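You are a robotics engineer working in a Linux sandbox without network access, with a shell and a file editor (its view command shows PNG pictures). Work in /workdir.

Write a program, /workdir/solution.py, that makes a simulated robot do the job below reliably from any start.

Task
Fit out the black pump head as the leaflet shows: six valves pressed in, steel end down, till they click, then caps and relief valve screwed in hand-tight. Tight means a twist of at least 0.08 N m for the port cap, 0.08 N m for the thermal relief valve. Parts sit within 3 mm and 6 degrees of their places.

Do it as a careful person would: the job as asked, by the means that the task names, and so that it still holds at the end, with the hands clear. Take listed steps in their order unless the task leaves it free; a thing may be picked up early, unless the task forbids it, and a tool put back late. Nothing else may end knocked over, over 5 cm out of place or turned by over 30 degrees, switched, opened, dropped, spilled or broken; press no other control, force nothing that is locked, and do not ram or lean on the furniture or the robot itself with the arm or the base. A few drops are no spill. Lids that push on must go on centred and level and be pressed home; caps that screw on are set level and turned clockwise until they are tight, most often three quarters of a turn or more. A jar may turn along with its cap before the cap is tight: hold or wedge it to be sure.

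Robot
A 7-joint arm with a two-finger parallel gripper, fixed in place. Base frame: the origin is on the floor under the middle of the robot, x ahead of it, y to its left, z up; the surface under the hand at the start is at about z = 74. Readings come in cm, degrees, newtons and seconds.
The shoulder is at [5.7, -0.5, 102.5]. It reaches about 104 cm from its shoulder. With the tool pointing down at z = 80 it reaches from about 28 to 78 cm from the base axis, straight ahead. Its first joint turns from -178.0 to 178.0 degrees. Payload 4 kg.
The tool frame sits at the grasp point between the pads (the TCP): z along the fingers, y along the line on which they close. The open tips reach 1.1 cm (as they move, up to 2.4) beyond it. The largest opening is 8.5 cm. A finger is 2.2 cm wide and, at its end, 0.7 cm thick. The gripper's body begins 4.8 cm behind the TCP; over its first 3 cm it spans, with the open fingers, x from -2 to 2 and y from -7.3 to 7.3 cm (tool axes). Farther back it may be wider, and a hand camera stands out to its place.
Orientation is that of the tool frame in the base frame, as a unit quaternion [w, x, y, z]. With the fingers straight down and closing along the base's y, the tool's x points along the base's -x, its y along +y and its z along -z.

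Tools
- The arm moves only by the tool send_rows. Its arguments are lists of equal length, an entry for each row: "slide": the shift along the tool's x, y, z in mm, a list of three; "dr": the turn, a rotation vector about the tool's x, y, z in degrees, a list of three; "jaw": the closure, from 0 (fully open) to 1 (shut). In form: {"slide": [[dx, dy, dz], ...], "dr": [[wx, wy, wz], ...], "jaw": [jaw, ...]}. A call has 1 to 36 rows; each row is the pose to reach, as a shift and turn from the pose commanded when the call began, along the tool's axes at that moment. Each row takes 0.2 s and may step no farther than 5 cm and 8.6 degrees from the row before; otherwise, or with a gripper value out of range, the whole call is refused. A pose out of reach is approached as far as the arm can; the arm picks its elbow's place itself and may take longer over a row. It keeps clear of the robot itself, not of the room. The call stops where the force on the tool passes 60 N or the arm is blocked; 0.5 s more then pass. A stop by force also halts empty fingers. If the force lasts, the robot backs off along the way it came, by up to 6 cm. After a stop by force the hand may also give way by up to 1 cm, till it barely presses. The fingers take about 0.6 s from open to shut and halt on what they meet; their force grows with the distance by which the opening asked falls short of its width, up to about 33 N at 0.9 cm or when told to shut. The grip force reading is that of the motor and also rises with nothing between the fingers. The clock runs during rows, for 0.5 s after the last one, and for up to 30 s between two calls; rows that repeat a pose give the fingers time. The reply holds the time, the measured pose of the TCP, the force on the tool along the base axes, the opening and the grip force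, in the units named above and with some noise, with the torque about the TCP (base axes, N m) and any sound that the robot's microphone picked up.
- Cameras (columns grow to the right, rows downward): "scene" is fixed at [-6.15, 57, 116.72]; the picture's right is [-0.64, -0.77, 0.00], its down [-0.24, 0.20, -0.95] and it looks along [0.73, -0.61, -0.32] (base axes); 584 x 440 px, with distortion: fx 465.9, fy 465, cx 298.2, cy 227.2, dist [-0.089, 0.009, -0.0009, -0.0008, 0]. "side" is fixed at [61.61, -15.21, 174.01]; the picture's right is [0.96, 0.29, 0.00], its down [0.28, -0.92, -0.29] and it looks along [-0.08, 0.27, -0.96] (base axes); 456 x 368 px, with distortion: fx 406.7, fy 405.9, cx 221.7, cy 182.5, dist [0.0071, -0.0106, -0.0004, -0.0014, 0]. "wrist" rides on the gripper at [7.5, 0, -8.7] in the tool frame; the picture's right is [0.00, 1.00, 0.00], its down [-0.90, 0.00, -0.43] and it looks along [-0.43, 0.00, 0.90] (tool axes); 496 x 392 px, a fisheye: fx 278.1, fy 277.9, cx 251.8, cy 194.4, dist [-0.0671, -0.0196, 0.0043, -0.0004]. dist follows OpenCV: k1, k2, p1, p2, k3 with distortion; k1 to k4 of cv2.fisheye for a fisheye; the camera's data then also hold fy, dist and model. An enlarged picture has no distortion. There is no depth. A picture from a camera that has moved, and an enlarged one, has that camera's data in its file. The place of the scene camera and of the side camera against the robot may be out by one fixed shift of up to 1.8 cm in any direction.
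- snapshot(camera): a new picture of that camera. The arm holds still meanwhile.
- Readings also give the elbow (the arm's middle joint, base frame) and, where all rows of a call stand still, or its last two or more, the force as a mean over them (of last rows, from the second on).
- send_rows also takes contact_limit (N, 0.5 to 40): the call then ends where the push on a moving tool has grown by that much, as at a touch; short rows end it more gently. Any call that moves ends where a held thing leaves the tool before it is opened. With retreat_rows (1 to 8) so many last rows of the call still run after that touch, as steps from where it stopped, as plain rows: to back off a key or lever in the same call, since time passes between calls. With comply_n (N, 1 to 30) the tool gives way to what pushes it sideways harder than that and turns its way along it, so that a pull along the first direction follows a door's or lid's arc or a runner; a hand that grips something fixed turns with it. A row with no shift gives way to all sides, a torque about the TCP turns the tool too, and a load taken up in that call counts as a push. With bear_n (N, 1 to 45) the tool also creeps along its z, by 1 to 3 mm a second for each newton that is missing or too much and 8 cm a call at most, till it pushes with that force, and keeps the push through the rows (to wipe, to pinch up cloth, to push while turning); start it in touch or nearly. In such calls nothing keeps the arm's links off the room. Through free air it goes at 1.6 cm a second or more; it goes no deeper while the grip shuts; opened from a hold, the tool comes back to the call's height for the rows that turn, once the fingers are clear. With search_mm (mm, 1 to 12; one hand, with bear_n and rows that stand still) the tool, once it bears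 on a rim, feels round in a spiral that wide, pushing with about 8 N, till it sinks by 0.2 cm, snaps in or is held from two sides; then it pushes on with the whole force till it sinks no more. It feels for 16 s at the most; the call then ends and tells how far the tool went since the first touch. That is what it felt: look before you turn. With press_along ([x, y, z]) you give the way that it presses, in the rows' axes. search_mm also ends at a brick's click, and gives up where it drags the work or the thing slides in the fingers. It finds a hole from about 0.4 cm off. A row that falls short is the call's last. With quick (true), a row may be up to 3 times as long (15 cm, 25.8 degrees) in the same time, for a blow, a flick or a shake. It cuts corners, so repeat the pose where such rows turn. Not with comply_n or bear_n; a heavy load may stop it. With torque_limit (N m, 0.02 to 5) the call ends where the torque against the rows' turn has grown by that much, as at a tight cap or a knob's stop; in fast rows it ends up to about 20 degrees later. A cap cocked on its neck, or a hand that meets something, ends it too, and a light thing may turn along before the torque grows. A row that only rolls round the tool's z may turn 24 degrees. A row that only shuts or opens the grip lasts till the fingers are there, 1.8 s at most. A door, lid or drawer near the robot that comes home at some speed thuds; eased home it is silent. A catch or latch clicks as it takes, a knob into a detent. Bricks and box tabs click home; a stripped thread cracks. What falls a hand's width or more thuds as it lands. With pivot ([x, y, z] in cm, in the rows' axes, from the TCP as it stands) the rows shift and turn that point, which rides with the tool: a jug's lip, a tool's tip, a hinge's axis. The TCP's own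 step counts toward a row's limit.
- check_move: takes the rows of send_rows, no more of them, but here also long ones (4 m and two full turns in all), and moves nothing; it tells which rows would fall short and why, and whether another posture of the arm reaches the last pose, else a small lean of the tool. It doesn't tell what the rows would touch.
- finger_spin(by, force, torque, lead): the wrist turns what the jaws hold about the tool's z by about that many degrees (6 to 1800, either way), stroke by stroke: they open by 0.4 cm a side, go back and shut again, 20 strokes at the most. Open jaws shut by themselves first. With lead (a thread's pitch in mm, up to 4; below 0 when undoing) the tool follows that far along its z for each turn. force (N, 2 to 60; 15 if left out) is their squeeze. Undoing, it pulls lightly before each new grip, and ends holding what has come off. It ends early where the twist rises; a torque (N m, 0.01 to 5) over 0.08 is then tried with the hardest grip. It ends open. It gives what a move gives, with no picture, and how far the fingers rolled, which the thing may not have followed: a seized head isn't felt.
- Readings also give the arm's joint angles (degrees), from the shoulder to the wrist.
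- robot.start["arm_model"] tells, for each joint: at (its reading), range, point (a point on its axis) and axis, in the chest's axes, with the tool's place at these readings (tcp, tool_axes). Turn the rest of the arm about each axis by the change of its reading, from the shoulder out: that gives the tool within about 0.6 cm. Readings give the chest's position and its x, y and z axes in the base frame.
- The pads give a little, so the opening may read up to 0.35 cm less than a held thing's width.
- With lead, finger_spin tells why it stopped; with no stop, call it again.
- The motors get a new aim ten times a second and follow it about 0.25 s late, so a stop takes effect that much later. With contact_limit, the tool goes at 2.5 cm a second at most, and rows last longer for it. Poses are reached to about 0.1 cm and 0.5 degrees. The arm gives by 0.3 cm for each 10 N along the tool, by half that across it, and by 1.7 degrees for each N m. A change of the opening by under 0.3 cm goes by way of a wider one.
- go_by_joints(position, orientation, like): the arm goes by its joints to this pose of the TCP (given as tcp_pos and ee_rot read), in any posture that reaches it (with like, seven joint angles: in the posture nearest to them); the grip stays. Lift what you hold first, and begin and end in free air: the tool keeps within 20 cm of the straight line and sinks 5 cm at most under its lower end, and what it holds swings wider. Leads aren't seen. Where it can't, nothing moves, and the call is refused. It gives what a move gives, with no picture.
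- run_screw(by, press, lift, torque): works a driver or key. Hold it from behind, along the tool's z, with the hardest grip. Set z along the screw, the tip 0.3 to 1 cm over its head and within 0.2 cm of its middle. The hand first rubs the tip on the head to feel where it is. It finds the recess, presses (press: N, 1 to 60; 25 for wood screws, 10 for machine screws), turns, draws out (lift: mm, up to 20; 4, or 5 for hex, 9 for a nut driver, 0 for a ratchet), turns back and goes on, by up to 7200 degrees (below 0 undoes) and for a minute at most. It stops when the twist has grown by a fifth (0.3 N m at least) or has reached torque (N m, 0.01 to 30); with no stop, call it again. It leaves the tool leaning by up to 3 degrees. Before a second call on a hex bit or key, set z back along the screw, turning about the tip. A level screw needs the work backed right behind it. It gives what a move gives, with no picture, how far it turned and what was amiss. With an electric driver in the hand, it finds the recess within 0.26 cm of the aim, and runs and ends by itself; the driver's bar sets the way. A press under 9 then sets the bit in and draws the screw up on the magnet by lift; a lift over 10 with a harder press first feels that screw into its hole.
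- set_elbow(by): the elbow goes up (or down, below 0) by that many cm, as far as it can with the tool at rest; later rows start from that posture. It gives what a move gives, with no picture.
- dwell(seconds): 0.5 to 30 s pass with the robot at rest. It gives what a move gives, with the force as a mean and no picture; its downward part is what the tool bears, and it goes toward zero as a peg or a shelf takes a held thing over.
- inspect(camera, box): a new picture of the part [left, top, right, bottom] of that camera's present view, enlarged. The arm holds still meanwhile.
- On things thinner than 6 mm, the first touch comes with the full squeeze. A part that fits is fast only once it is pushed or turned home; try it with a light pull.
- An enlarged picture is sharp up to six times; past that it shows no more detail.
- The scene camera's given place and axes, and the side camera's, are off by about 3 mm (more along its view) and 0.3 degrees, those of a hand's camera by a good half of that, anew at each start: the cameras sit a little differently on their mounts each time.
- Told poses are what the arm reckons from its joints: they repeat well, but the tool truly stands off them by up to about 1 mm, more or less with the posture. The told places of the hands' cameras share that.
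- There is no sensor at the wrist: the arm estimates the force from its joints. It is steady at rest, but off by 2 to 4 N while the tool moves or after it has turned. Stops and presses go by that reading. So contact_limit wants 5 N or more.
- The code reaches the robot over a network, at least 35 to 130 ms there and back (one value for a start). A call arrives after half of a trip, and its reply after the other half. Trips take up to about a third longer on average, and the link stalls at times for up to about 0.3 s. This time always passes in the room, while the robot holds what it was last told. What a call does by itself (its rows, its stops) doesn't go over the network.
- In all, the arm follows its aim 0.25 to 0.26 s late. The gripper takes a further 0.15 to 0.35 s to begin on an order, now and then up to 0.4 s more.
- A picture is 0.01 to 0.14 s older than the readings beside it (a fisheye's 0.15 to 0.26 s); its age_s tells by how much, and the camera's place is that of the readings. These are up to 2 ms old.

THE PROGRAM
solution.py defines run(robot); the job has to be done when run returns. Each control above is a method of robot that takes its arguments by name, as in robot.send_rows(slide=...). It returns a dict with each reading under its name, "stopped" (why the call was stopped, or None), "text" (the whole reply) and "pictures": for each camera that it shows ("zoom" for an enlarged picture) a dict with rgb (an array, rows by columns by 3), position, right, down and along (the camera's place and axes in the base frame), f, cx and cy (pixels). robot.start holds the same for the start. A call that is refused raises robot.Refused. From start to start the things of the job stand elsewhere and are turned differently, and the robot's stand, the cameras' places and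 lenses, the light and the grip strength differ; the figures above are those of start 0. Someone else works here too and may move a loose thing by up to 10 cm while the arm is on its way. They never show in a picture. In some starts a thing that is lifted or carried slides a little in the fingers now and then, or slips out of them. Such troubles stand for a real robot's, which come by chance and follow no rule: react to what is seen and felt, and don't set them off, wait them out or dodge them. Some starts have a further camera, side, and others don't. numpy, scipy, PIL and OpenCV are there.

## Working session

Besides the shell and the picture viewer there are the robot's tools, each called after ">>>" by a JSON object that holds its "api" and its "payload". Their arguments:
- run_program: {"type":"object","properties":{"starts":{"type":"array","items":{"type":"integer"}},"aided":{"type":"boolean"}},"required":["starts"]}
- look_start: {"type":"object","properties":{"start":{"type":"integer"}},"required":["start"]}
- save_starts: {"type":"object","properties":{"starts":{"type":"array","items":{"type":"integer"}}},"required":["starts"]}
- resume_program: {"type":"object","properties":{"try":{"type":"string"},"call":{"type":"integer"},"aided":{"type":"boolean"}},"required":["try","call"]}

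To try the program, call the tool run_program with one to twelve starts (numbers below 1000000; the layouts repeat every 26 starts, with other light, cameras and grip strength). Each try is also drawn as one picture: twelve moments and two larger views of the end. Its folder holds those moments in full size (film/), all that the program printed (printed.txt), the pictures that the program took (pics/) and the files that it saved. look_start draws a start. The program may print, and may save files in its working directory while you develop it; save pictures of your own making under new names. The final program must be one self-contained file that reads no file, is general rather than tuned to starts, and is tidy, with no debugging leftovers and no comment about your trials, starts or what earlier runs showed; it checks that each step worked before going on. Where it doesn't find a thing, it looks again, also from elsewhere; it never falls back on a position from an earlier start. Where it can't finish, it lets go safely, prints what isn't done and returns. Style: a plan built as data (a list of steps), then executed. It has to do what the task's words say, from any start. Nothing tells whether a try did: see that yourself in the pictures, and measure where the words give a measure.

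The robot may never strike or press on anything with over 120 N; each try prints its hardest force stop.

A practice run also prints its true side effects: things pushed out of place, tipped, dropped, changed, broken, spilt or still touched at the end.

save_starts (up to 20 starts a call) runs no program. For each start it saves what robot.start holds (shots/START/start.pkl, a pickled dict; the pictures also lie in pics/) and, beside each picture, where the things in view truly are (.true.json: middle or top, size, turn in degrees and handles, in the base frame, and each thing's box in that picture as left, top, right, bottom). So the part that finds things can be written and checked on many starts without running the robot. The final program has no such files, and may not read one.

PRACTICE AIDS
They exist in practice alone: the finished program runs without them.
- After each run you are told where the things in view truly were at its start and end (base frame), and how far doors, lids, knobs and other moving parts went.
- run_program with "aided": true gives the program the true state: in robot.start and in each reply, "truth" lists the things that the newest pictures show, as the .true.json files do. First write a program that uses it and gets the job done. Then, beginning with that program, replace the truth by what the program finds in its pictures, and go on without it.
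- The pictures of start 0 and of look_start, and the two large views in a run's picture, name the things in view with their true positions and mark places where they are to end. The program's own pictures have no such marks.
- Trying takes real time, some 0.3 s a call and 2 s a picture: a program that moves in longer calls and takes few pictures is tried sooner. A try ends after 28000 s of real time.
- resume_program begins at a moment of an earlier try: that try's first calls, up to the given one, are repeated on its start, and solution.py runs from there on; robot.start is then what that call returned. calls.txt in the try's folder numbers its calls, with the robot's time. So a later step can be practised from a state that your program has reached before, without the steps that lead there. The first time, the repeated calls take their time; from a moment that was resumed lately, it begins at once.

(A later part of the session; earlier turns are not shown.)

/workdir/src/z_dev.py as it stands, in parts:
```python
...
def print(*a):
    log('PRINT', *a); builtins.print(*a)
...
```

View /workdir/runs/020_start80/film.png

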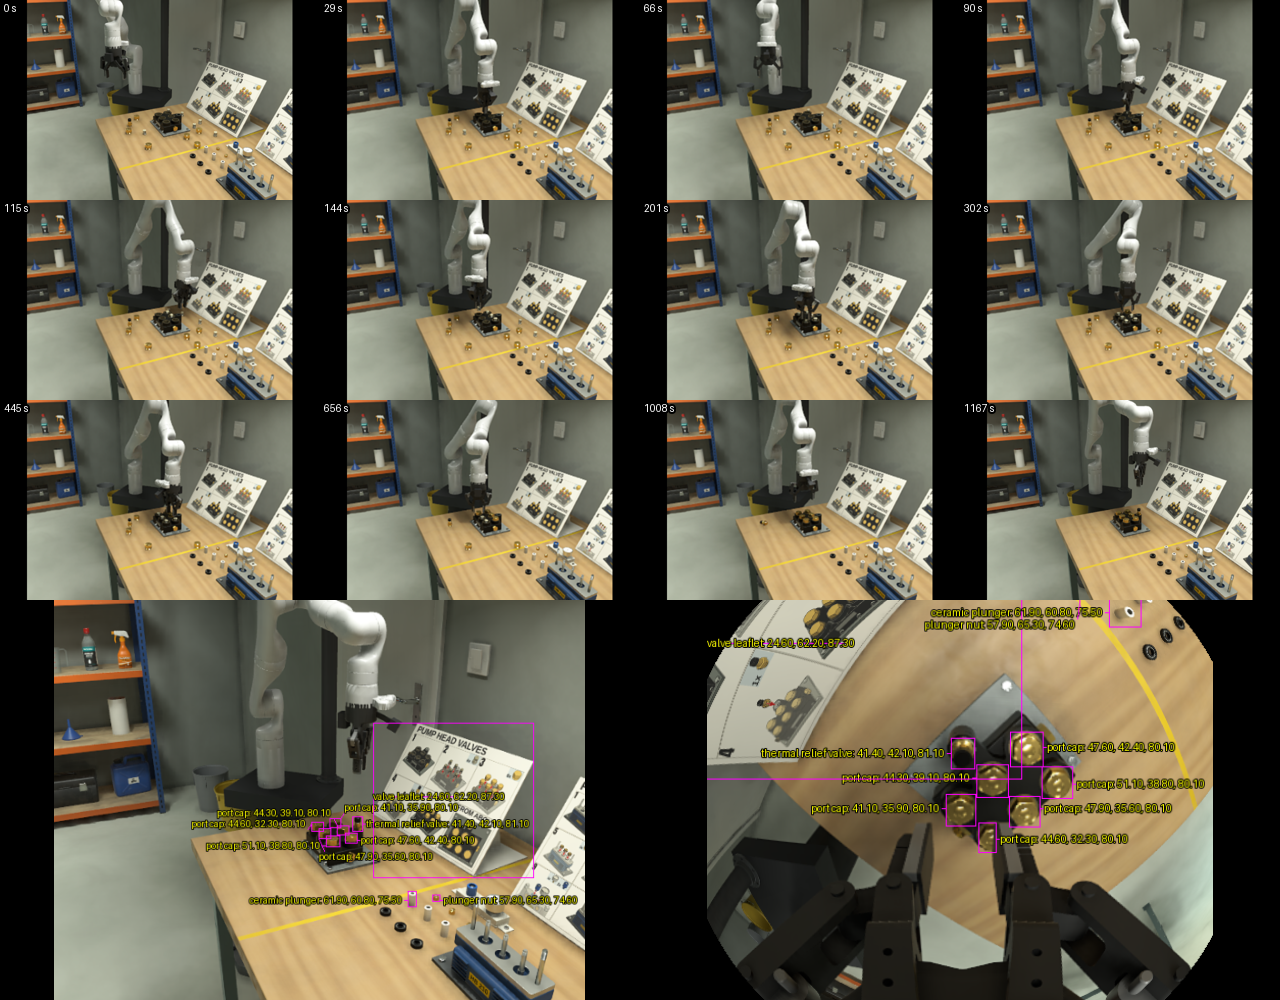

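```bash
cd /workdir && cp solution.py old/solution_020.py && cp -r src old/src_020 && python - <<'EOF'
import cv2,numpy as np
ims=[cv2.imread(f'/workdir/runs/020_start{s}/film.png') for s in (81,82,83,84,85,86,87,88,89,90,95,80)]
ims=[cv2.resize(i[600:1000,700:1220],(390,300),interpolation=cv2.INTER_AREA) for i in ims]
cv2.imwrite('/tmp/m.png',np.vstack([np.hstack(ims[i:i+4]) for i in (0,4,8)]))
EOF
```

```text
(no output)
```

View /tmp/m.png

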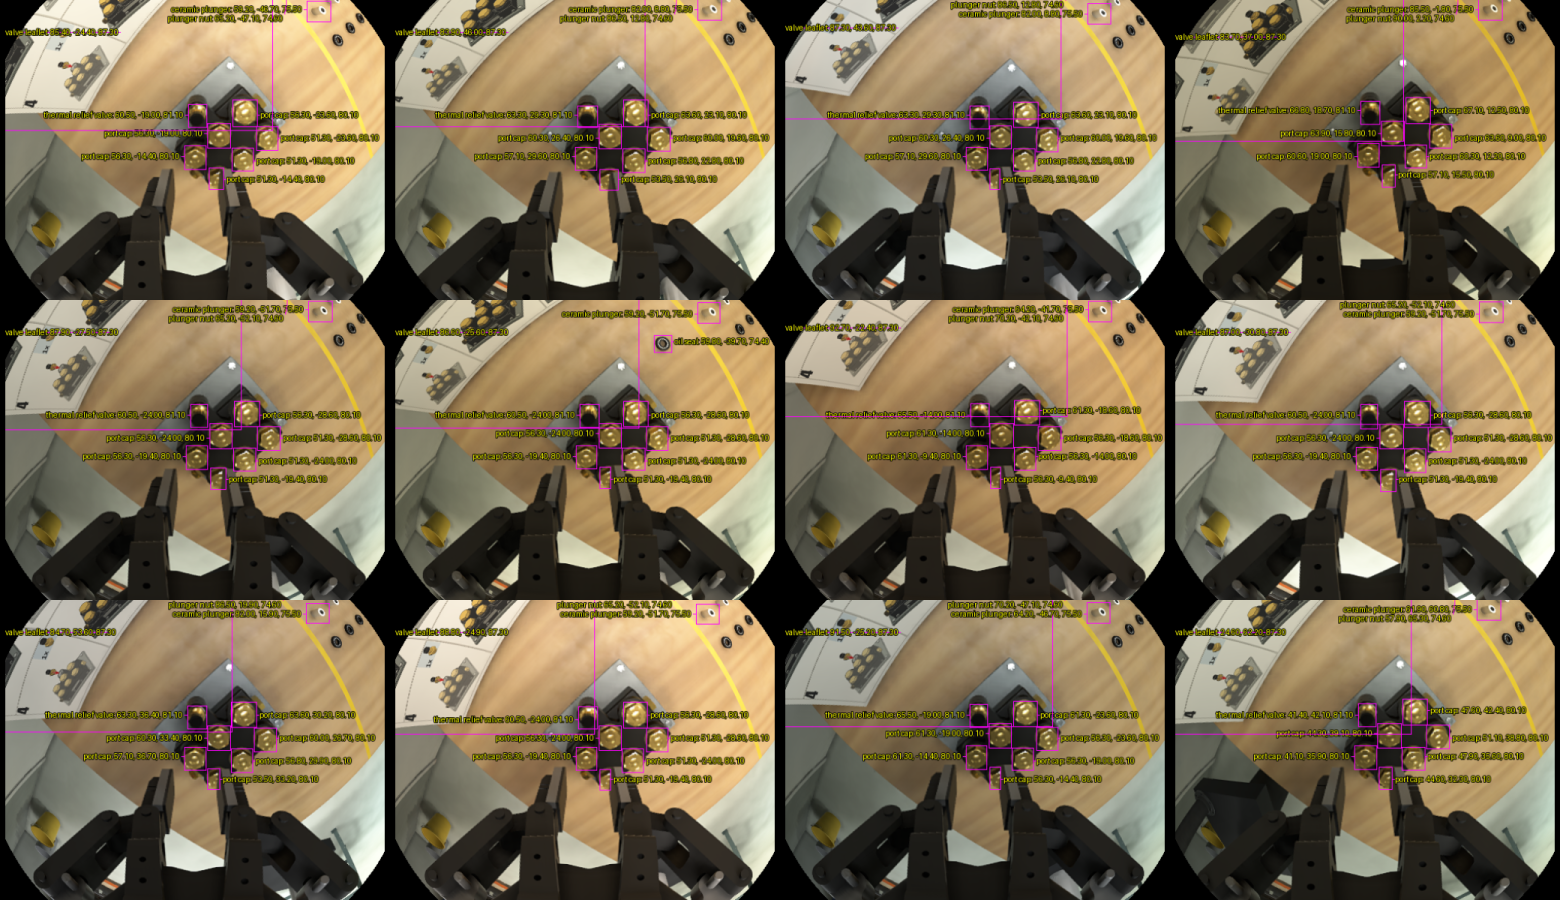

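>>> {"api": "run_program", "payload": {"starts": [91,92,93,94,96,97,98,99,100,101,102,103]}}

```text
start 91: the program ran to its end; ended at 1109 s after 332 calls; force stops 0; side effects: none; picture: runs/021_start91/film.png
truly, at the start (base frame, cm): check valve middle [44.0, 15.8, 75.2], turned 10.0 degrees; check valve middle [67.9, 37.4, 75.2], turned -110.0 degrees; check valve middle [72.5, 26.3, 75.2], turned 116.0 degrees; check valve middle [37.0, 19.4, 75.2], turned -105.0 degrees; check valve middle [50.7, 15.9, 75.2], turned -170.0 degrees; check valve middle [51.7, 42.5, 75.2], turned 97.0 degrees; port cap middle [75.9, 31.4, 75.1], turned 80.0 degrees; port cap middle [53.0, 4.2, 75.1], turned -138.0 degrees; port cap middle [49.3, 36.2, 75.1], turned 34.0 degrees; port cap middle [55.9, 12.6, 75.1], turned 134.0 degrees; port cap middle [67.4, 6.2, 75.1], turned -156.0 degrees; port cap middle [71.5, 12.2, 75.1], turned 83.0 degrees; thermal relief valve middle [76.5, 18.6, 76.1], turned -69.0 degrees
truly, at the end (base frame, cm): check valve middle [53.5, 26.1, 79.5], turned -13.0 degrees; check valve middle [63.6, 23.1, 79.5], turned -141.0 degrees; check valve middle [60.3, 26.4, 79.5], turned 83.0 degrees; check valve middle [60.0, 19.6, 79.5], turned -136.0 degrees; check valve middle [57.1, 29.6, 79.5], turned 169.0 degrees; check valve middle [56.8, 22.8, 79.5], turned 53.0 degrees; port cap middle [53.5, 26.1, 80.1], turned 31.0 degrees; port cap middle [60.0, 19.6, 80.1], turned -150.0 degrees; port cap middle [60.3, 26.4, 80.1], turned -29.0 degrees; port cap middle [57.1, 29.6, 80.1], turned 91.0 degrees; port cap middle [56.8, 22.8, 80.1], turned -150.0 degrees; port cap middle [63.6, 23.1, 80.1], turned 90.0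 degrees; thermal relief valve middle [63.3, 29.3, 81.1], turned -84.0 degrees; valve leaflet middle [80.6, 47.5, 87.3], turned -44.0 degrees; ceramic plunger middle [82.0, 8.8, 75.5], turned 140.0 degrees; plunger nut middle [86.5, 12.8, 74.6], turned 140.0 degrees
All parts are fitted.

start 92: the program ran to its end; ended at 1133 s after 360 calls; force stops 0; side effects: none; picture: runs/021_start92/film.png
truly, at the start (base frame, cm): check valve middle [69.1, -5.2, 75.2], turned 18.0 degrees; check valve middle [46.1, -17.6, 75.2], turned -56.0 degrees; check valve middle [57.0, -36.7, 75.2], turned -107.0 degrees; check valve middle [62.8, -4.3, 75.2], turned 85.0 degrees; check valve middle [70.2, 1.5, 75.2], turned -50.0 degrees; check valve middle [72.2, -10.6, 75.2], turned 95.0 degrees; port cap middle [40.7, -41.9, 75.1], turned -172.0 degrees; port cap middle [62.0, -36.0, 75.1], turned -4.0 degrees; port cap middle [67.8, -33.3, 75.1], turned -92.0 degrees; port cap middle [73.6, -15.9, 75.1], turned -63.0 degrees; port cap middle [48.8, -31.3, 75.1], turned -150.0 degrees; port cap middle [75.0, -23.5, 75.1], turned 166.0 degrees; thermal relief valve middle [40.6, -20.2, 76.1], turned 28.0 degrees
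truly, at the end (base frame, cm): check valve middle [61.3, -23.6, 79.5], turned -25.0 degrees; check valve middle [61.3, -14.4, 79.5], turned -78.0 degrees; check valve middle [56.3, -14.4, 79.5], turned -117.0 degrees; check valve middle [61.3, -19.0, 79.5], turned 43.0 degrees; check valve middle [56.3, -23.6, 79.5], turned -107.0 degrees; check valve middle [56.3, -19.0, 79.5], turned 60.0 degrees; port cap middle [56.3, -23.6, 80.1], turned 165.0 degrees; port cap middle [56.3, -19.0, 80.1], turned -14.0 degrees; port cap middle [56.3, -14.4, 80.1], turned -134.0 degrees; port cap middle [61.3, -14.4, 80.1], turned -75.0 degrees; port cap middle [61.3, -19.0, 80.1], turned -135.0 degrees; port cap middle [61.3, -23.6, 80.1], turned 165.0 degrees; thermal relief valve middle [65.5, -19.0, 81.1], turned 13.0 degrees; valve leaflet middle [91.3, -25.7, 87.3], turned -94.0 degrees; ceramic plunger middle [64.2, -46.7, 75.5], turned 95.0 degrees; plunger nut middle [70.2, -47.1, 74.6], turned 95.0 degrees
valve at port 3: the part is not where it was; trying again
All parts are fitted.

start 93: the program ran to its end; ended at 1122 s after 333 calls; force stops 0; side effects: none; picture: runs/021_start93/film.png
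truly, at the start (base frame, cm): check valve middle [70.8, -23.6, 75.2], turned -68.0 degrees; check valve middle [72.2, -1.1, 75.2], turned -73.0 degrees; check valve middle [52.6, -36.3, 75.2], turned -93.0 degrees; check valve middle [66.2, 3.1, 75.2], turned -179.0 degrees; check valve middle [44.3, -13.1, 75.2], turned -88.0 degrees; check valve middle [42.2, -19.1, 75.2], turned 160.0 degrees; port cap middle [58.9, -5.1, 75.1], turned 19.0 degrees; port cap middle [65.6, -9.8, 75.1], turned 128.0 degrees; port cap middle [55.5, 1.1, 75.1], turned -28.0 degrees; port cap middle [58.2, -39.2, 75.1], turned -64.0 degrees; port cap middle [37.9, -43.5, 75.1], turned -89.0 degrees; port cap middle [35.3, -23.1, 75.1], turned -91.0 degrees; thermal relief valve middle [57.8, -32.4, 76.1], turned 100.0 degrees; oil seal middle [52.5, -47.1, 74.4], turned 95.0 degrees
truly, at the end (base frame, cm): check valve middle [51.3, -14.4, 79.5], turned -93.0 degrees; check valve middle [51.3, -23.6, 79.5], turned -118.0 degrees; check valve middle [56.3, -23.6, 79.5], turned -99.0 degrees; check valve middle [51.3, -19.0, 79.5], turned -137.0 degrees; check valve middle [56.3, -14.4, 79.5], turned -115.0 degrees; check valve middle [56.3, -19.0, 79.5], turned 144.0 degrees; port cap middle [56.3, -14.4, 80.1], turned -14.0 degrees; port cap middle [56.3, -19.0, 80.1], turned 45.0 degrees; port cap middle [51.3, -14.4, 80.1], turned -74.0 degrees; port cap middle [51.3, -19.0, 80.1], turned -74.0 degrees; port cap middle [51.3, -23.6, 80.1], turned -135.0 degrees; port cap middle [56.3, -23.6, 80.1], turned -75.0 degrees; thermal relief valve middle [60.5, -19.0, 81.1], turned 87.0 degrees; valve leaflet middle [86.4, -20.2, 87.3], turned -87.0 degrees; ceramic plunger middle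 [59.2, -46.7, 75.5], turned 95.0 degrees; plunger nut middle [65.2, -47.1, 74.6], turned 95.0 degrees
truly, parts that move: light switch rocker turns from -7 (shut) to 7 (open) degrees: 7 at the start, 7 to 7 on the way, 7 at the end
All parts are fitted.

start 94: the program ran to its end; ended at 1067 s after 330 calls; force stops 0; side effects: none; picture: runs/021_start94/film.png
truly, at the start (base frame, cm): check valve middle [54.3, -3.0, 75.2], turned -165.0 degrees; check valve middle [53.8, 22.7, 75.2], turned -69.0 degrees; check valve middle [54.5, -10.6, 75.2], turned -95.0 degrees; check valve middle [46.5, 4.4, 75.2], turned 95.0 degrees; check valve middle [71.7, 16.1, 75.2], turned -62.0 degrees; check valve middle [60.7, 20.4, 75.2], turned 45.0 degrees; port cap middle [64.4, -10.8, 75.1], turned -124.0 degrees; port cap middle [53.5, 17.2, 75.1], turned -41.0 degrees; port cap middle [73.8, 9.4, 75.1], turned 135.0 degrees; port cap middle [75.6, -7.3, 75.1], turned 98.0 degrees; port cap middle [47.4, -11.4, 75.1], turned -23.0 degrees; port cap middle [78.1, 16.1, 75.1], turned -89.0 degrees; thermal relief valve middle [43.5, 20.8, 76.1], turned 79.0 degrees; valve leaflet middle [62.2, 38.1, 87.3], turned -6.0 degrees
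truly, at the end (base frame, cm): check valve middle [54.4, 6.3, 79.5], turned -27.0 degrees; check valve middle [63.6, 1.3, 79.5], turned -51.0 degrees; check valve middle [63.6, 6.3, 79.5], turned -37.0 degrees; check valve middle [59.0, 6.3, 79.5], turned 134.0 degrees; check valve middle [59.0, 1.3, 79.5], turned -30.0 degrees; check valve middle [54.4, 1.3, 79.5], turned 69.0 degrees; port cap middle [59.0, 6.3, 80.1], turned -45.0 degrees; port cap middle [54.4, 6.3, 80.1], turned 15.0 degrees; port cap middle [63.6, 6.3, 80.1], turned -165.0 degrees; port cap middle [59.0, 1.3, 80.1], turned 135.0 degrees; port cap middle [54.4, 1.3, 80.1], turned 15.0 degrees; port cap middle [63.6, 1.3, 80.1], turned -46.0 degrees; thermal relief valve middle [59.0, 10.5, 81.1], turned 98.0 degrees; valve leaflet middle [62.2, 38.1, 87.3], turned -6.0 degrees; ceramic plunger middle [86.7, 9.2, 75.5], turned -175.0 degrees; plunger nut middle [87.1, 15.2, 74.6], turned -175.0 degrees
All parts are fitted.

start 96: the program ran to its end; ended at 1164 s after 379 calls; force stops 0; side effects: none; picture: runs/021_start96/film.png
truly, at the start (base frame, cm): check valve middle [45.1, 32.6, 75.2], turned 7.0 degrees; check valve middle [38.1, 20.4, 75.2], turned -117.0 degrees; check valve middle [69.9, 38.8, 75.2], turned -48.0 degrees; check valve middle [74.7, 26.4, 75.2], turned -173.0 degrees; check valve middle [49.6, 13.3, 75.2], turned -60.0 degrees; check valve middle [45.6, 21.6, 75.2], turned -50.0 degrees; port cap middle [72.9, 31.7, 75.1], turned -56.0 degrees; port cap middle [66.0, 11.2, 75.1], turned 142.0 degrees; port cap middle [73.4, 11.2, 75.1], turned -14.0 degrees; port cap middle [52.4, -2.7, 75.1], turned -155.0 degrees; port cap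 middle [52.8, 19.3, 75.1], turned -122.0 degrees; port cap middle [64.8, 4.7, 75.1], turned 55.0 degrees; thermal relief valve middle [51.3, 39.2, 76.1], turned 55.0 degrees
truly, at the end (base frame, cm): check valve middle [63.6, 23.1, 79.5], turned -33.0 degrees; check valve middle [60.0, 19.6, 79.5], turned -149.0 degrees; check valve middle [56.8, 22.8, 79.5], turned -77.0 degrees; check valve middle [53.5, 26.1, 79.5], turned 166.0 degrees; check valve middle [60.3, 26.4, 79.5], turned -77.0 degrees; check valve middle [57.1, 29.6, 79.5], turned -77.0 degrees; port cap middle [63.6, 23.1, 80.1], turned -90.0 degrees; port cap middle [60.3, 26.4, 80.1], turned 150.0 degrees; port cap middle [53.5, 26.1, 80.1], turned -30.0 degrees; port cap middle [60.0, 19.6, 80.1], turned -150.0 degrees; port cap middle [57.1, 29.6, 80.1], turned -149.0 degrees; port cap middle [56.8, 22.8, 80.1], turned 31.0 degrees; thermal relief valve middle [63.3, 29.3, 81.1], turned 14.0 degrees; valve leaflet middle [86.7, 44.7, 87.3], turned -56.0 degrees; ceramic plunger middle [82.0, 8.8, 75.5], turned 140.0 degrees; plunger nut middle [86.5, 12.8, 74.6], turned 140.0 degrees
port cap at port 5: the part is not where it was; trying again
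All parts are fitted.

start 97: the program ran to its end; ended at 1262 s after 441 calls; force stops 0; side effects: none; picture: runs/021_start97/film.png
truly, at the start (base frame, cm): check valve middle [46.0, 28.9, 75.2], turned 152.0 degrees; check valve middle [59.8, 37.2, 75.2], turned 180.0 degrees; check valve middle [79.8, 30.5, 75.2], turned -91.0 degrees; check valve middle [37.3, 11.0, 75.2], turned -67.0 degrees; check valve middle [78.0, 10.2, 75.2], turned 86.0 degrees; check valve middle [54.5, 45.1, 75.2], turned -29.0 degrees; port cap middle [72.4, 12.2, 75.1], turned 102.0 degrees; port cap middle [72.1, 3.2, 75.1], turned -71.0 degrees; port cap middle [48.6, 34.8, 75.1], turned -49.0 degrees; port cap middle [75.1, 32.3, 75.1], turned 42.0 degrees; port cap middle [56.6, 8.5, 75.1], turned -127.0 degrees; port cap middle [77.8, 19.0, 75.1], turned 126.0 degrees; thermal relief valve middle [59.9, 43.3, 76.1], turned -125.0 degrees
truly, at the end (base frame, cm): check valve middle [60.6, 26.1, 79.5], turned 144.0 degrees; check valve middle [57.1, 22.6, 79.5], turned -112.0 degrees; check valve middle [63.6, 16.1, 79.5], turned -48.0 degrees; check valve middle [67.1, 19.6, 79.5], turned 77.0 degrees; check valve middle [60.3, 19.3, 79.5], turned 17.0 degrees; port cap middle [60.6, 26.1, 80.1], turned 90.0 degrees; port cap middle [63.6, 16.1, 80.1], turned -90.0 degrees; port cap middle [60.3, 19.3, 80.1], turned -90.0 degrees; port cap middle [57.1, 22.6, 80.1], turned 31.0 degrees; port cap middle [63.9, 22.8, 80.1], turned -149.0 degrees; port cap middle [67.1, 19.6, 80.1], turned 151.0 degrees; thermal relief valve middle [66.8, 25.8, 81.1], turned -164.0 degrees; valve leaflet middle [90.0, 41.0, 87.3], turned -48.0 degrees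; ceramic plunger middle [85.5, 5.3, 75.5], turned 140.0 degrees; plunger nut middle [90.0, 9.3, 74.6], turned 140.0 degrees; oil seal middle [81.0, 0.3, 74.4], turned 140.0 degrees
truly, parts that move: light switch rocker turns from -7 (shut) to 7 (open) degrees: 7 at the start, 7 to 7 on the way, 7 at the end
valve at port 6: the part slipped out of the fingers; trying again
port cap at port 6: the part slipped out of the fingers; trying again
All parts are fitted.

start 98: the program ran to its end; ended at 1095 s after 332 calls; force stops 0; side effects: none; picture: runs/021_start98/film.png
truly, at the start (base frame, cm): check valve middle [68.9, -27.3, 75.2], turned 78.0 degrees; check valve middle [48.3, -18.8, 75.2], turned -64.0 degrees; check valve middle [47.6, -13.0, 75.2], turned 91.0 degrees; check valve middle [71.9, -13.9, 75.2], turned -111.0 degrees; check valve middle [74.2, -31.2, 75.2], turned 173.0 degrees; check valve middle [39.4, -9.0, 75.2], turned -157.0 degrees; port cap middle [49.4, -2.3, 75.1], turned 36.0 degrees; port cap middle [47.2, -38.0, 75.1], turned 94.0 degrees; port cap middle [69.1, -33.8, 75.1], turned 162.0 degrees; port cap middle [56.9, -27.6, 75.1], turned -21.0 degrees; port cap middle [71.7, -7.1, 75.1], turned -5.0 degrees; port cap middle [40.0, -16.9, 75.1], turned 11.0 degrees; thermal relief valve middle [62.1, -0.9, 76.1], turned 179.0 degrees
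truly, at the end (base frame, cm): check valve middle [56.3, -9.4, 79.5], turned 57.0 degrees; check valve middle [61.3, -14.0, 79.5], turned -87.0 degrees; check valve middle [61.3, -9.4, 79.5], turned 62.0 degrees; check valve middle [61.3, -18.6, 79.5], turned -145.0 degrees; check valve middle [56.3, -18.6, 79.5], turned 152.0 degrees; check valve middle [56.3, -14.0, 79.5], turned 175.0 degrees; port cap middle [61.3, -18.6, 80.1], turned -15.0 degrees; port cap middle [56.3, -18.6, 80.1], turned 45.0 degrees; port cap middle [56.3, -14.0, 80.1], turned 166.0 degrees; port cap middle [61.3, -9.4, 80.1], turned -15.0 degrees; port cap middle [61.3, -14.0, 80.1], turned -15.0 degrees; port cap middle [56.3, -9.4, 80.1], turned -15.0 degrees; thermal relief valve middle [65.5, -14.0, 81.1], turned 136.0 degrees; valve leaflet middle [93.2, -18.8, 87.3], turned -84.0 degrees; ceramic plunger middle [64.2, -41.7, 75.5], turned 95.0 degrees; plunger nut middle [70.2, -42.1, 74.6], turned 95.0 degrees
All parts are fitted.

start 99: the program ran to its end; ended at 1090 s after 326 calls; force stops 0; side effects: none; picture: runs/021_start99/film.png
truly, at the start (base frame, cm): check valve middle [45.2, 38.1, 75.2], turned 115.0 degrees; check valve middle [37.4, 18.6, 75.2], turned 146.0 degrees; check valve middle [58.2, 41.2, 75.2], turned 126.0 degrees; check valve middle [50.1, 33.5, 75.2], turned 106.0 degrees; check valve middle [57.6, 11.1, 75.2], turned 147.0 degrees; check valve middle [45.1, 23.5, 75.2], turned 158.0 degrees; port cap middle [81.4, 17.0, 75.1], turned 104.0 degrees; port cap middle [74.0, 18.8, 75.1], turned 136.0 degrees; port cap middle [50.7, 39.7, 75.1], turned 176.0 degrees; port cap middle [50.0, 11.4, 75.1], turned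 -4.0 degrees; port cap middle [67.9, 10.8, 75.1], turned -7.0 degrees; port cap middle [67.1, 39.1, 75.1], turned -158.0 degrees; thermal relief valve middle [34.1, 27.4, 76.1], turned -132.0 degrees
truly, at the end (base frame, cm): check valve middle [56.8, 22.8, 79.5], turned 73.0 degrees; check valve middle [60.0, 19.6, 79.5], turned 114.0 degrees; check valve middle [53.5, 26.1, 79.5], turned 87.0 degrees; check valve middle [57.1, 29.6, 79.5], turned 129.0 degrees; check valve middle [63.6, 23.1, 79.5], turned 134.0 degrees; check valve middle [60.3, 26.4, 79.5], turned 127.0 degrees; port cap middle [60.0, 19.6, 80.1], turned 90.0 degrees; port cap middle [60.3, 26.4, 80.1], turned 151.0 degrees; port cap middle [56.8, 22.8, 80.1], turned 151.0 degrees; port cap middle [57.1, 29.6, 80.1], turned -30.0 degrees; port cap middle [63.6, 23.1, 80.1], turned -29.0 degrees; port cap middle [53.5, 26.1, 80.1], turned 151.0 degrees; thermal relief valve middle [63.3, 29.3, 81.1], turned -175.0 degrees; valve leaflet middle [81.6, 47.2, 87.3], turned -50.0 degrees; ceramic plunger middle [82.0, 8.8, 75.5], turned 140.0 degrees; plunger nut middle [86.5, 12.8, 74.6], turned 140.0 degrees
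All parts are fitted.

start 100: the program ran to its end; ended at 1430 s after 555 calls; force stops 0; side effects: none; picture: runs/021_start100/film.png
truly, at the start (base frame, cm): check valve middle [73.3, 3.1, 75.2], turned -141.0 degrees; check valve middle [67.7, 25.8, 75.2], turned 25.0 degrees; check valve middle [50.6, 15.2, 75.2], turned -118.0 degrees; check valve middle [67.7, 33.3, 75.2], turned 80.0 degrees; check valve middle [48.2, 25.7, 75.2], turned -161.0 degrees; check valve middle [51.1, 30.9, 75.2], turned -29.0 degrees; port cap middle [58.9, -4.5, 75.1], turned -122.0 degrees; port cap middle [77.1, -12.1, 75.1], turned -42.0 degrees; port cap middle [71.2, -8.1, 75.1], turned -153.0 degrees; port cap middle [78.1, 7.8, 75.1], turned -56.0 degrees; port cap middle [75.3, 19.6, 75.1], turned -127.0 degrees; port cap middle [83.2, 15.2, 75.1], turned 107.0 degrees; thermal relief valve middle [51.3, 0.9, 76.1], turned -25.0 degrees
truly, at the end (base frame, cm): check valve middle [67.1, 12.5, 79.5], turned -138.0 degrees; check valve middle [63.9, 15.8, 79.5], turned -9.0 degrees; check valve middle [60.6, 19.0, 79.5], turned -137.0 degrees; check valve middle [60.3, 12.2, 79.5], turned 50.0 degrees; check valve middle [57.1, 15.5, 79.5], turned 168.0 degrees; check valve middle [63.6, 9.0, 79.5], turned -63.0 degrees; port cap middle [67.1, 12.5, 80.1], turned -90.0 degrees; port cap middle [63.6, 9.0, 80.1], turned -90.0 degrees; port cap middle [60.3, 12.2, 80.1], turned -149.0 degrees; port cap middle [63.9, 15.8, 80.1], turned -89.0 degrees; port cap middle [60.6, 19.0, 80.1], turned -150.0 degrees; port cap middle [57.1, 15.5, 80.1], turned 90.0 degrees; thermal relief valve middle [66.8, 18.7, 81.1], turned -26.0 degrees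; valve leaflet middle [87.6, 36.8, 87.3], turned -53.0 degrees; ceramic plunger middle [85.5, -1.8, 75.5], turned 140.0 degrees; plunger nut middle [90.0, 2.2, 74.6], turned 140.0 degrees
truly, parts that move: light switch rocker turns from -7 (shut) to 7 (open) degrees: 7 at the start, 7 to 7 on the way, 7 at the end
port cap at port 6: the part slipped out of the fingers; trying again
port cap at port 6: the fingers shut on nothing; trying again
port cap at port 6: the arm did not get there; trying again
All parts are fitted.

start 101: the program ran to its end; ended at 1122 s after 347 calls; force stops 0; side effects: none; picture: runs/021_start101/film.png
truly, at the start (base frame, cm): check valve middle [55.5, -5.7, 75.2], turned -137.0 degrees; check valve middle [42.8, -9.3, 75.2], turned 141.0 degrees; check valve middle [67.5, -16.0, 75.2], turned 150.0 degrees; check valve middle [60.3, -2.1, 75.2], turned -16.0 degrees; check valve middle [49.2, -38.1, 75.2], turned -128.0 degrees; check valve middle [66.5, -5.9, 75.2], turned 141.0 degrees; port cap middle [65.0, -34.8, 75.1], turned -85.0 degrees; port cap middle [36.3, -23.9, 75.1], turned -158.0 degrees; port cap middle [72.1, -25.2, 75.1], turned 139.0 degrees; port cap middle [37.8, -38.4, 75.1], turned 122.0 degrees; port cap middle [55.3, -31.5, 75.1], turned -35.0 degrees; port cap middle [35.4, -18.3, 75.1], turned 78.0 degrees; thermal relief valve middle [46.6, -4.3, 76.1], turned 17.0 degrees; oil seal middle [52.5, -47.1, 74.4], turned 95.0 degrees
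truly, at the end (base frame, cm): check valve middle [56.3, -14.4, 79.5], turned -176.0 degrees; check valve middle [56.3, -23.6, 79.5], turned 110.0 degrees; check valve middle [56.3, -19.0, 79.5], turned 119.0 degrees; check valve middle [51.3, -14.4, 79.5], turned -60.0 degrees; check valve middle [51.3, -23.6, 79.5], turned -131.0 degrees; check valve middle [51.3, -19.0, 79.5], turned 100.0 degrees; port cap middle [51.3, -19.0, 80.1], turned -74.0 degrees; port cap middle [56.3, -19.0, 80.1], turned -135.0 degrees; port cap middle [51.3, -14.4, 80.1], turned 105.0 degrees; port cap middle [51.3, -23.6, 80.1], turned 105.0 degrees; port cap middle [56.3, -14.4, 80.1], turned -15.0 degrees; port cap middle [56.3, -23.6, 80.1], turned 45.0 degrees; thermal relief valve middle [60.5, -19.0, 81.1], turned -18.0 degrees; valve leaflet middle [88.0, -20.3, 87.3], turned -83.0 degrees; ceramic plunger middle [59.2, -46.7, 75.5], turned 95.0 degrees; plunger nut middle [65.2, -47.1, 74.6], turned 95.0 degrees
truly, parts that move: light switch rocker turns from -7 (shut) to 7 (open) degrees: 7 at the start, 7 to 7 on the way, 7 at the end
All parts are fitted.

start 102: the program ran to its end; ended at 1144 s after 325 calls; force stops 0; side effects: none; picture: runs/021_start102/film.png
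truly, at the start (base frame, cm): check valve middle [36.6, 44.5, 75.2], turned -34.0 degrees; check valve middle [42.3, 44.7, 75.2], turned -91.0 degrees; check valve middle [46.4, 51.9, 75.2], turned -109.0 degrees; check valve middle [42.3, 38.5, 75.2], turned 64.0 degrees; check valve middle [53.4, 53.0, 75.2], turned -30.0 degrees; check valve middle [67.1, 47.9, 75.2], turned -170.0 degrees; port cap middle [77.7, 26.9, 75.1], turned 11.0 degrees; port cap middle [61.9, 19.6, 75.1], turned -10.0 degrees; port cap middle [71.1, 39.5, 75.1], turned -102.0 degrees; port cap middle [45.1, 30.3, 75.1], turned -75.0 degrees; port cap middle [51.7, 11.3, 75.1], turned -137.0 degrees; port cap middle [70.6, 21.4, 75.1], turned -44.0 degrees; thermal relief valve middle [66.1, 29.3, 76.1], turned -169.0 degrees
truly, at the end (base frame, cm): check valve middle [56.5, 30.2, 79.5], turned -90.0 degrees; check valve middle [56.8, 37.0, 79.5], turned -141.0 degrees; check valve middle [53.2, 33.4, 79.5], turned -163.0 degrees; check valve middle [53.5, 40.2, 79.5], turned 56.0 degrees; check valve middle [50.0, 36.7, 79.5], turned -76.0 degrees; check valve middle [60.0, 33.7, 79.5], turned 152.0 degrees; port cap middle [56.5, 30.2, 80.1], turned 31.0 degrees; port cap middle [60.0, 33.7, 80.1], turned -30.0 degrees; port cap middle [56.8, 37.0, 80.1], turned -150.0 degrees; port cap middle [53.5, 40.2, 80.1], turned -90.0 degrees; port cap middle [53.2, 33.4, 80.1], turned -149.0 degrees; port cap middle [50.0, 36.7, 80.1], turned -89.0 degrees; thermal relief valve middle [59.8, 40.0, 81.1], turned -174.0 degrees; valve leaflet middle [83.7, 53.9, 87.3], turned -54.0 degrees; ceramic plunger middle [78.4, 19.4, 75.5], turned 140.0 degrees; plunger nut middle [82.9,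 23.4, 74.6], turned 140.0 degrees
All parts are fitted.

start 103: the program ran to its end; ended at 1124 s after 336 calls; force stops 0; side effects: none; picture: runs/021_start103/film.png
truly, at the start (base frame, cm): check valve middle [78.0, -18.2, 75.2], turned -96.0 degrees; check valve middle [47.8, -9.0, 75.2], turned -132.0 degrees; check valve middle [63.1, -31.9, 75.2], turned -11.0 degrees; check valve middle [69.2, -6.5, 75.2], turned 63.0 degrees; check valve middle [71.0, -11.7, 75.2], turned 89.0 degrees; check valve middle [75.9, -23.8, 75.2], turned 128.0 degrees; port cap middle [39.3, -9.9, 75.1], turned 91.0 degrees; port cap middle [73.4, -19.1, 75.1], turned 108.0 degrees; port cap middle [40.9, -27.1, 75.1], turned -126.0 degrees; port cap middle [59.0, -36.6, 75.1], turned -31.0 degrees; port cap middle [62.2, -1.4, 75.1], turned -46.0 degrees; port cap middle [65.3, -41.4, 75.1], turned 65.0 degrees; thermal relief valve middle [50.5, -4.2, 76.1], turned 26.0 degrees
truly, at the end (base frame, cm): check valve middle [56.3, -23.6, 79.5], turned -126.0 degrees; check valve middle [61.3, -23.6, 79.5], turned -165.0 degrees; check valve middle [61.3, -14.4, 79.5], turned -27.0 degrees; check valve middle [56.3, -14.4, 79.5], turned 24.0 degrees; check valve middle [61.3, -19.0, 79.5], turned 55.0 degrees; check valve middle [56.3, -19.0, 79.5], turned 102.0 degrees; port cap middle [56.3, -19.0, 80.1], turned 45.0 degrees; port cap middle [61.3, -14.4, 80.1], turned 106.0 degrees; port cap middle [56.3, -14.4, 80.1], turned -134.0 degrees; port cap middle [61.3, -19.0, 80.1], turned -14.0 degrees; port cap middle [61.3, -23.6, 80.1], turned -74.0 degrees; port cap middle [56.3, -23.6, 80.1], turned 45.0 degrees; thermal relief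 valve middle [65.5, -19.0, 81.1], turned -13.0 degrees; valve leaflet middle [93.3, -21.8, 87.3], turned -96.0 degrees; ceramic plunger middle [64.2, -46.7, 75.5], turned 95.0 degrees; plunger nut middle [70.2, -47.1, 74.6], turned 95.0 degrees
All parts are fitted.
```

```bash
cd /workdir && ls runs/021_start97/pics | grep png | wc -l; grep -n finger_spin runs/021_start97/calls.txt | head -1; ls runs/021_start97/pics | grep png | tr '\n' ' ' | cut -c1-200; python - <<'EOF'
import glob,re
L=[l.split() for l in open('/workdir/runs/021_start97/calls.txt')]
n=[int(l[0]) for l in L if 'finger_spin' in l][0]
print([' '.join(l) for l in L if l[0].isdigit() and n-24<int(l[0])<n and l[-1]!='send_rows'])
print(sum(l[-1] in('inspect','snapshot') for l in L if l[0].isdigit() and int(l[0])<n))
EOF
```

```text
135
251:251 412.5 s finger_spin
000_scene.png 000_side.png 000_wrist.png 004_zoom.png 008_zoom.png 011_zoom.png 019_zoom.png 023_zoom.png 025_zoom.png 028_wrist.png 029_zoom.png 030_zoom.png 031_zoom.png 032_zoom.png 033_zoom.png 03
['232 321.9 s inspect', '235 328.4 s inspect', '237 331.9 s inspect', '239 334.2 s inspect', '244 341.8 s inspect']
98
```

View /workdir/runs/021_start100/film.png

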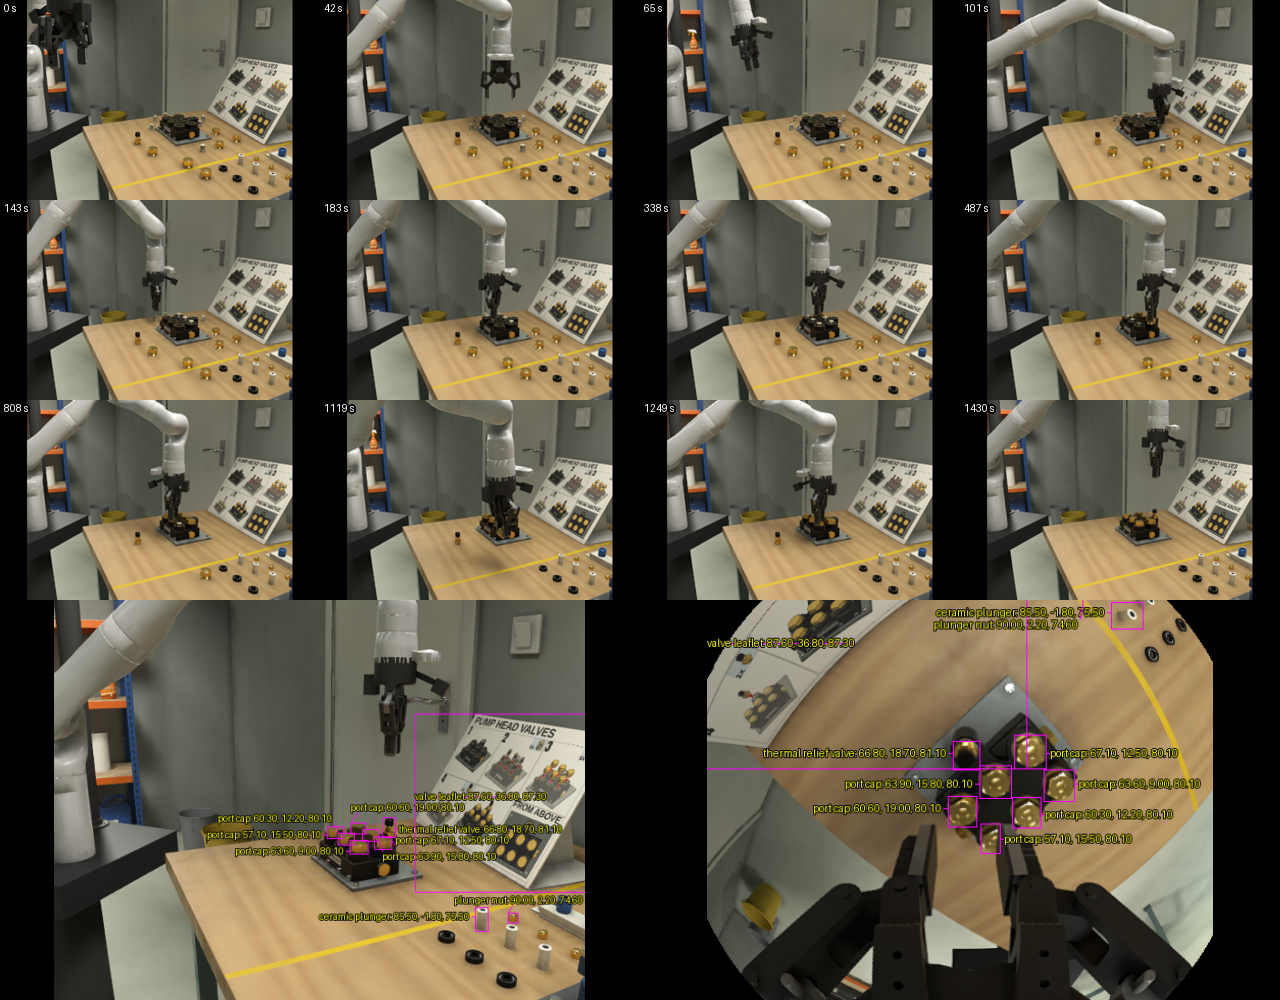

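```bash
cd /workdir && ls runs/021_start97/pics/23*png runs/021_start100/pics/*png | sed 's/.*pics\///' | tail -75 | tr '\n' ' '; python - <<'EOF'
import cv2,numpy as np
ims=[cv2.resize(cv2.imread(f'/workdir/runs/021_start97/pics/{n}_zoom.png'),(480,480)) for n in (232,235,237)]
cv2.imwrite('/tmp/m.png',np.hstack(ims))
EOF
grep -vE "send_rows" runs/021_start100/calls.txt | awk '$2>840 && $2<1260' | grep -E "joints|spin" | tr '\n' ';'
```

```text
413_wrist.png 416_zoom.png 419_zoom.png 421_zoom.png 423_zoom.png 425_zoom.png 427_zoom.png 432_zoom.png 434_zoom.png 436_zoom.png 443_wrist.png 444_zoom.png 445_zoom.png 446_zoom.png 448_wrist.png 449_zoom.png 450_zoom.png 452_wrist.png 453_zoom.png 455_wrist.png 456_zoom.png 457_zoom.png 458_zoom.png 460_wrist.png 461_zoom.png 463_wrist.png 464_zoom.png 465_zoom.png 466_zoom.png 468_zoom.png 471_zoom.png 473_zoom.png 475_zoom.png 477_zoom.png 479_zoom.png 485_zoom.png 487_zoom.png 489_zoom.png 491_wrist.png 492_zoom.png 493_zoom.png 494_zoom.png 495_zoom.png 497_wrist.png 498_zoom.png 499_zoom.png 500_zoom.png 502_wrist.png 503_zoom.png 504_zoom.png 506_wrist.png 507_zoom.png 508_zoom.png 510_wrist.png 512_wrist.png 513_zoom.png 514_zoom.png 515_zoom.png 517_zoom.png 519_zoom.png 521_zoom.png 533_zoom.png 535_zoom.png 537_zoom.png 550_zoom.png 555_zoom.png 575_zoom.png 578_zoom.png 580_zoom.png 582_zoom.png 588_zoom.png 231_zoom.png 233_zoom.png 236_zoom.png 238_zoom.png 293 859.7 s go_by_joints;343 927.3 s go_by_joints;395 1009.4 s go_by_joints;500 1166.5 s go_by_joints;515 1248.6 s finger_spin;[ WARN:0@0.007] global loadsave.cpp:275 findDecoder imread_('/workdir/runs/021_start97/pics/232_zoom.png'): can't open/read file: check file path/integrity
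Traceback (most recent call last):
  File "<stdin>", line 2, in <module>
cv2.error: OpenCV(4.12.0) /io/opencv/modules/imgproc/src/resize.cpp:4208: error: (-215:Assertion failed) !ssize.empty() in function 'resize'
```

View /tmp/m.png

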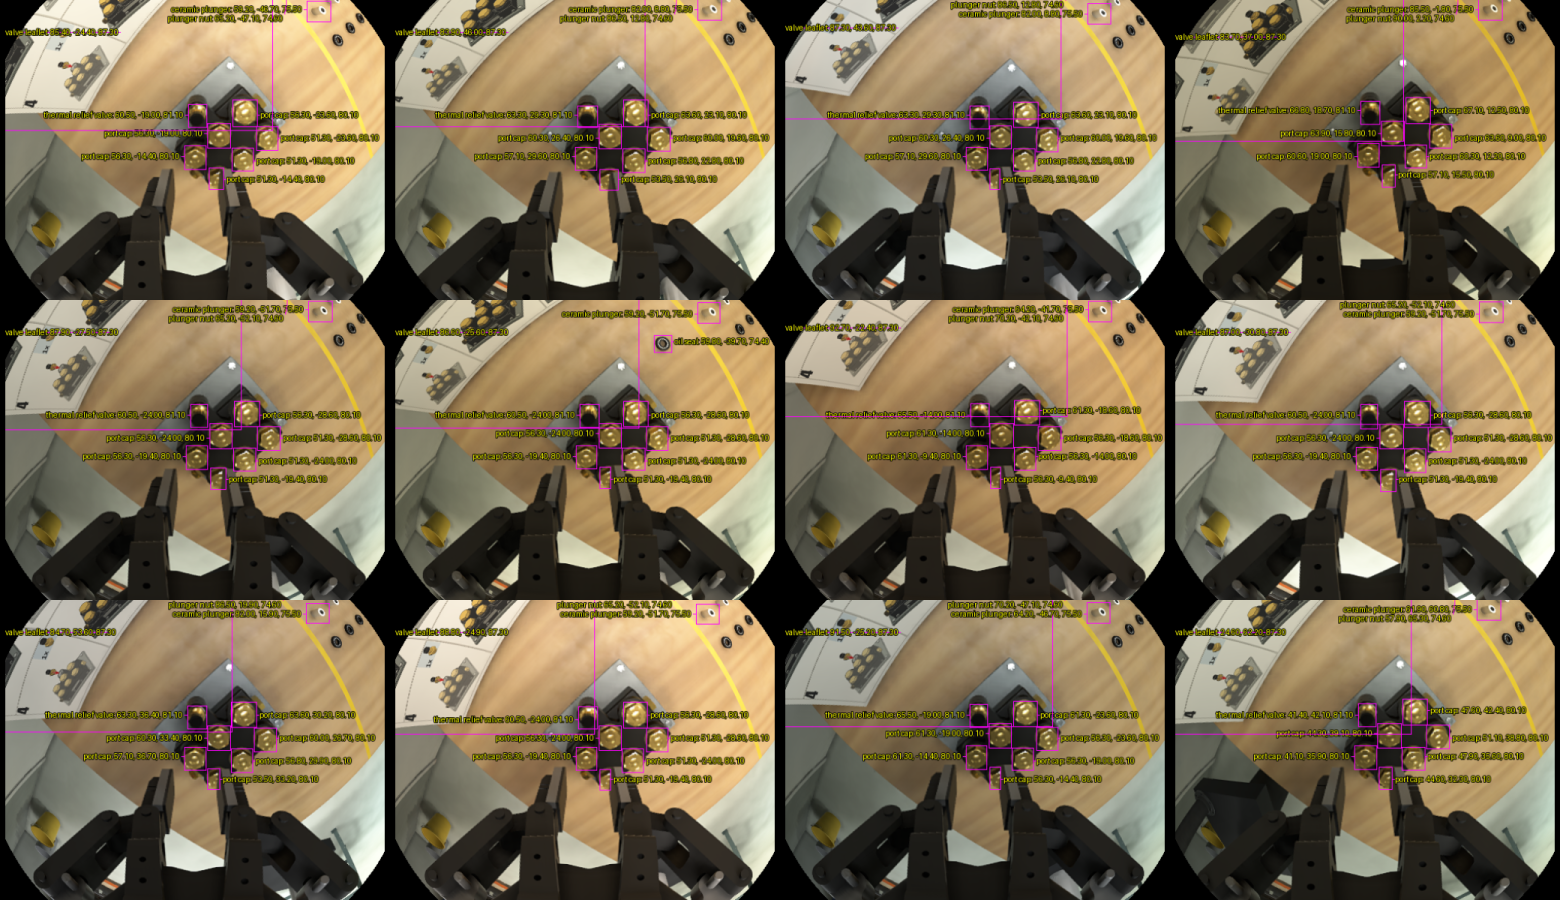

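```bash
cd /workdir && python - <<'EOF'
import cv2,numpy as np,glob
def pics(run):
    L=[l.split() for l in open(f'runs/{run}/calls.txt')]
    calls=[int(l[0]) for l in L if l[-1] in('inspect','snapshot')]
    F=[f for f in sorted(glob.glob(f'runs/{run}/pics/*.png')) if '/000_' not in f]
    assert len(F)==len(calls); return dict(zip(calls,F))
a=pics('021_start97'); b=pics('021_start100')
before=lambda n:[b[c] for c in b if c<n][-2]
after=lambda n:[b[c] for c in b if c>n]
top=[a[n] for n in (232,235,237)]
low=[before(343),before(395),[b[c] for c in b if c<470][-2]]
print(top,low)
cv2.imwrite('/tmp/m2.png',np.vstack([np.hstack([cv2.resize(cv2.imread(f),(440,440)) for f in r]) for r in (top,low)]))
EOF
sed -n '388,396p' runs/021_start100/calls.txt | tr '\n' ';'
```

```text
['runs/021_start97/pics/268_zoom.png', 'runs/021_start97/pics/271_zoom.png', 'runs/021_start97/pics/273_zoom.png'] ['runs/021_start100/pics/377_zoom.png', 'runs/021_start100/pics/434_zoom.png', 'runs/021_start100/pics/514_zoom.png']
388 988.9 s send_rows;389 989.0 s inspect;390 992.0 s send_rows;391 992.1 s inspect;392 1000.6 s send_rows;393 1002.1 s send_rows;394 1006.2 s send_rows;395 1009.4 s go_by_joints;396 1011.4 s send_rows;
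```

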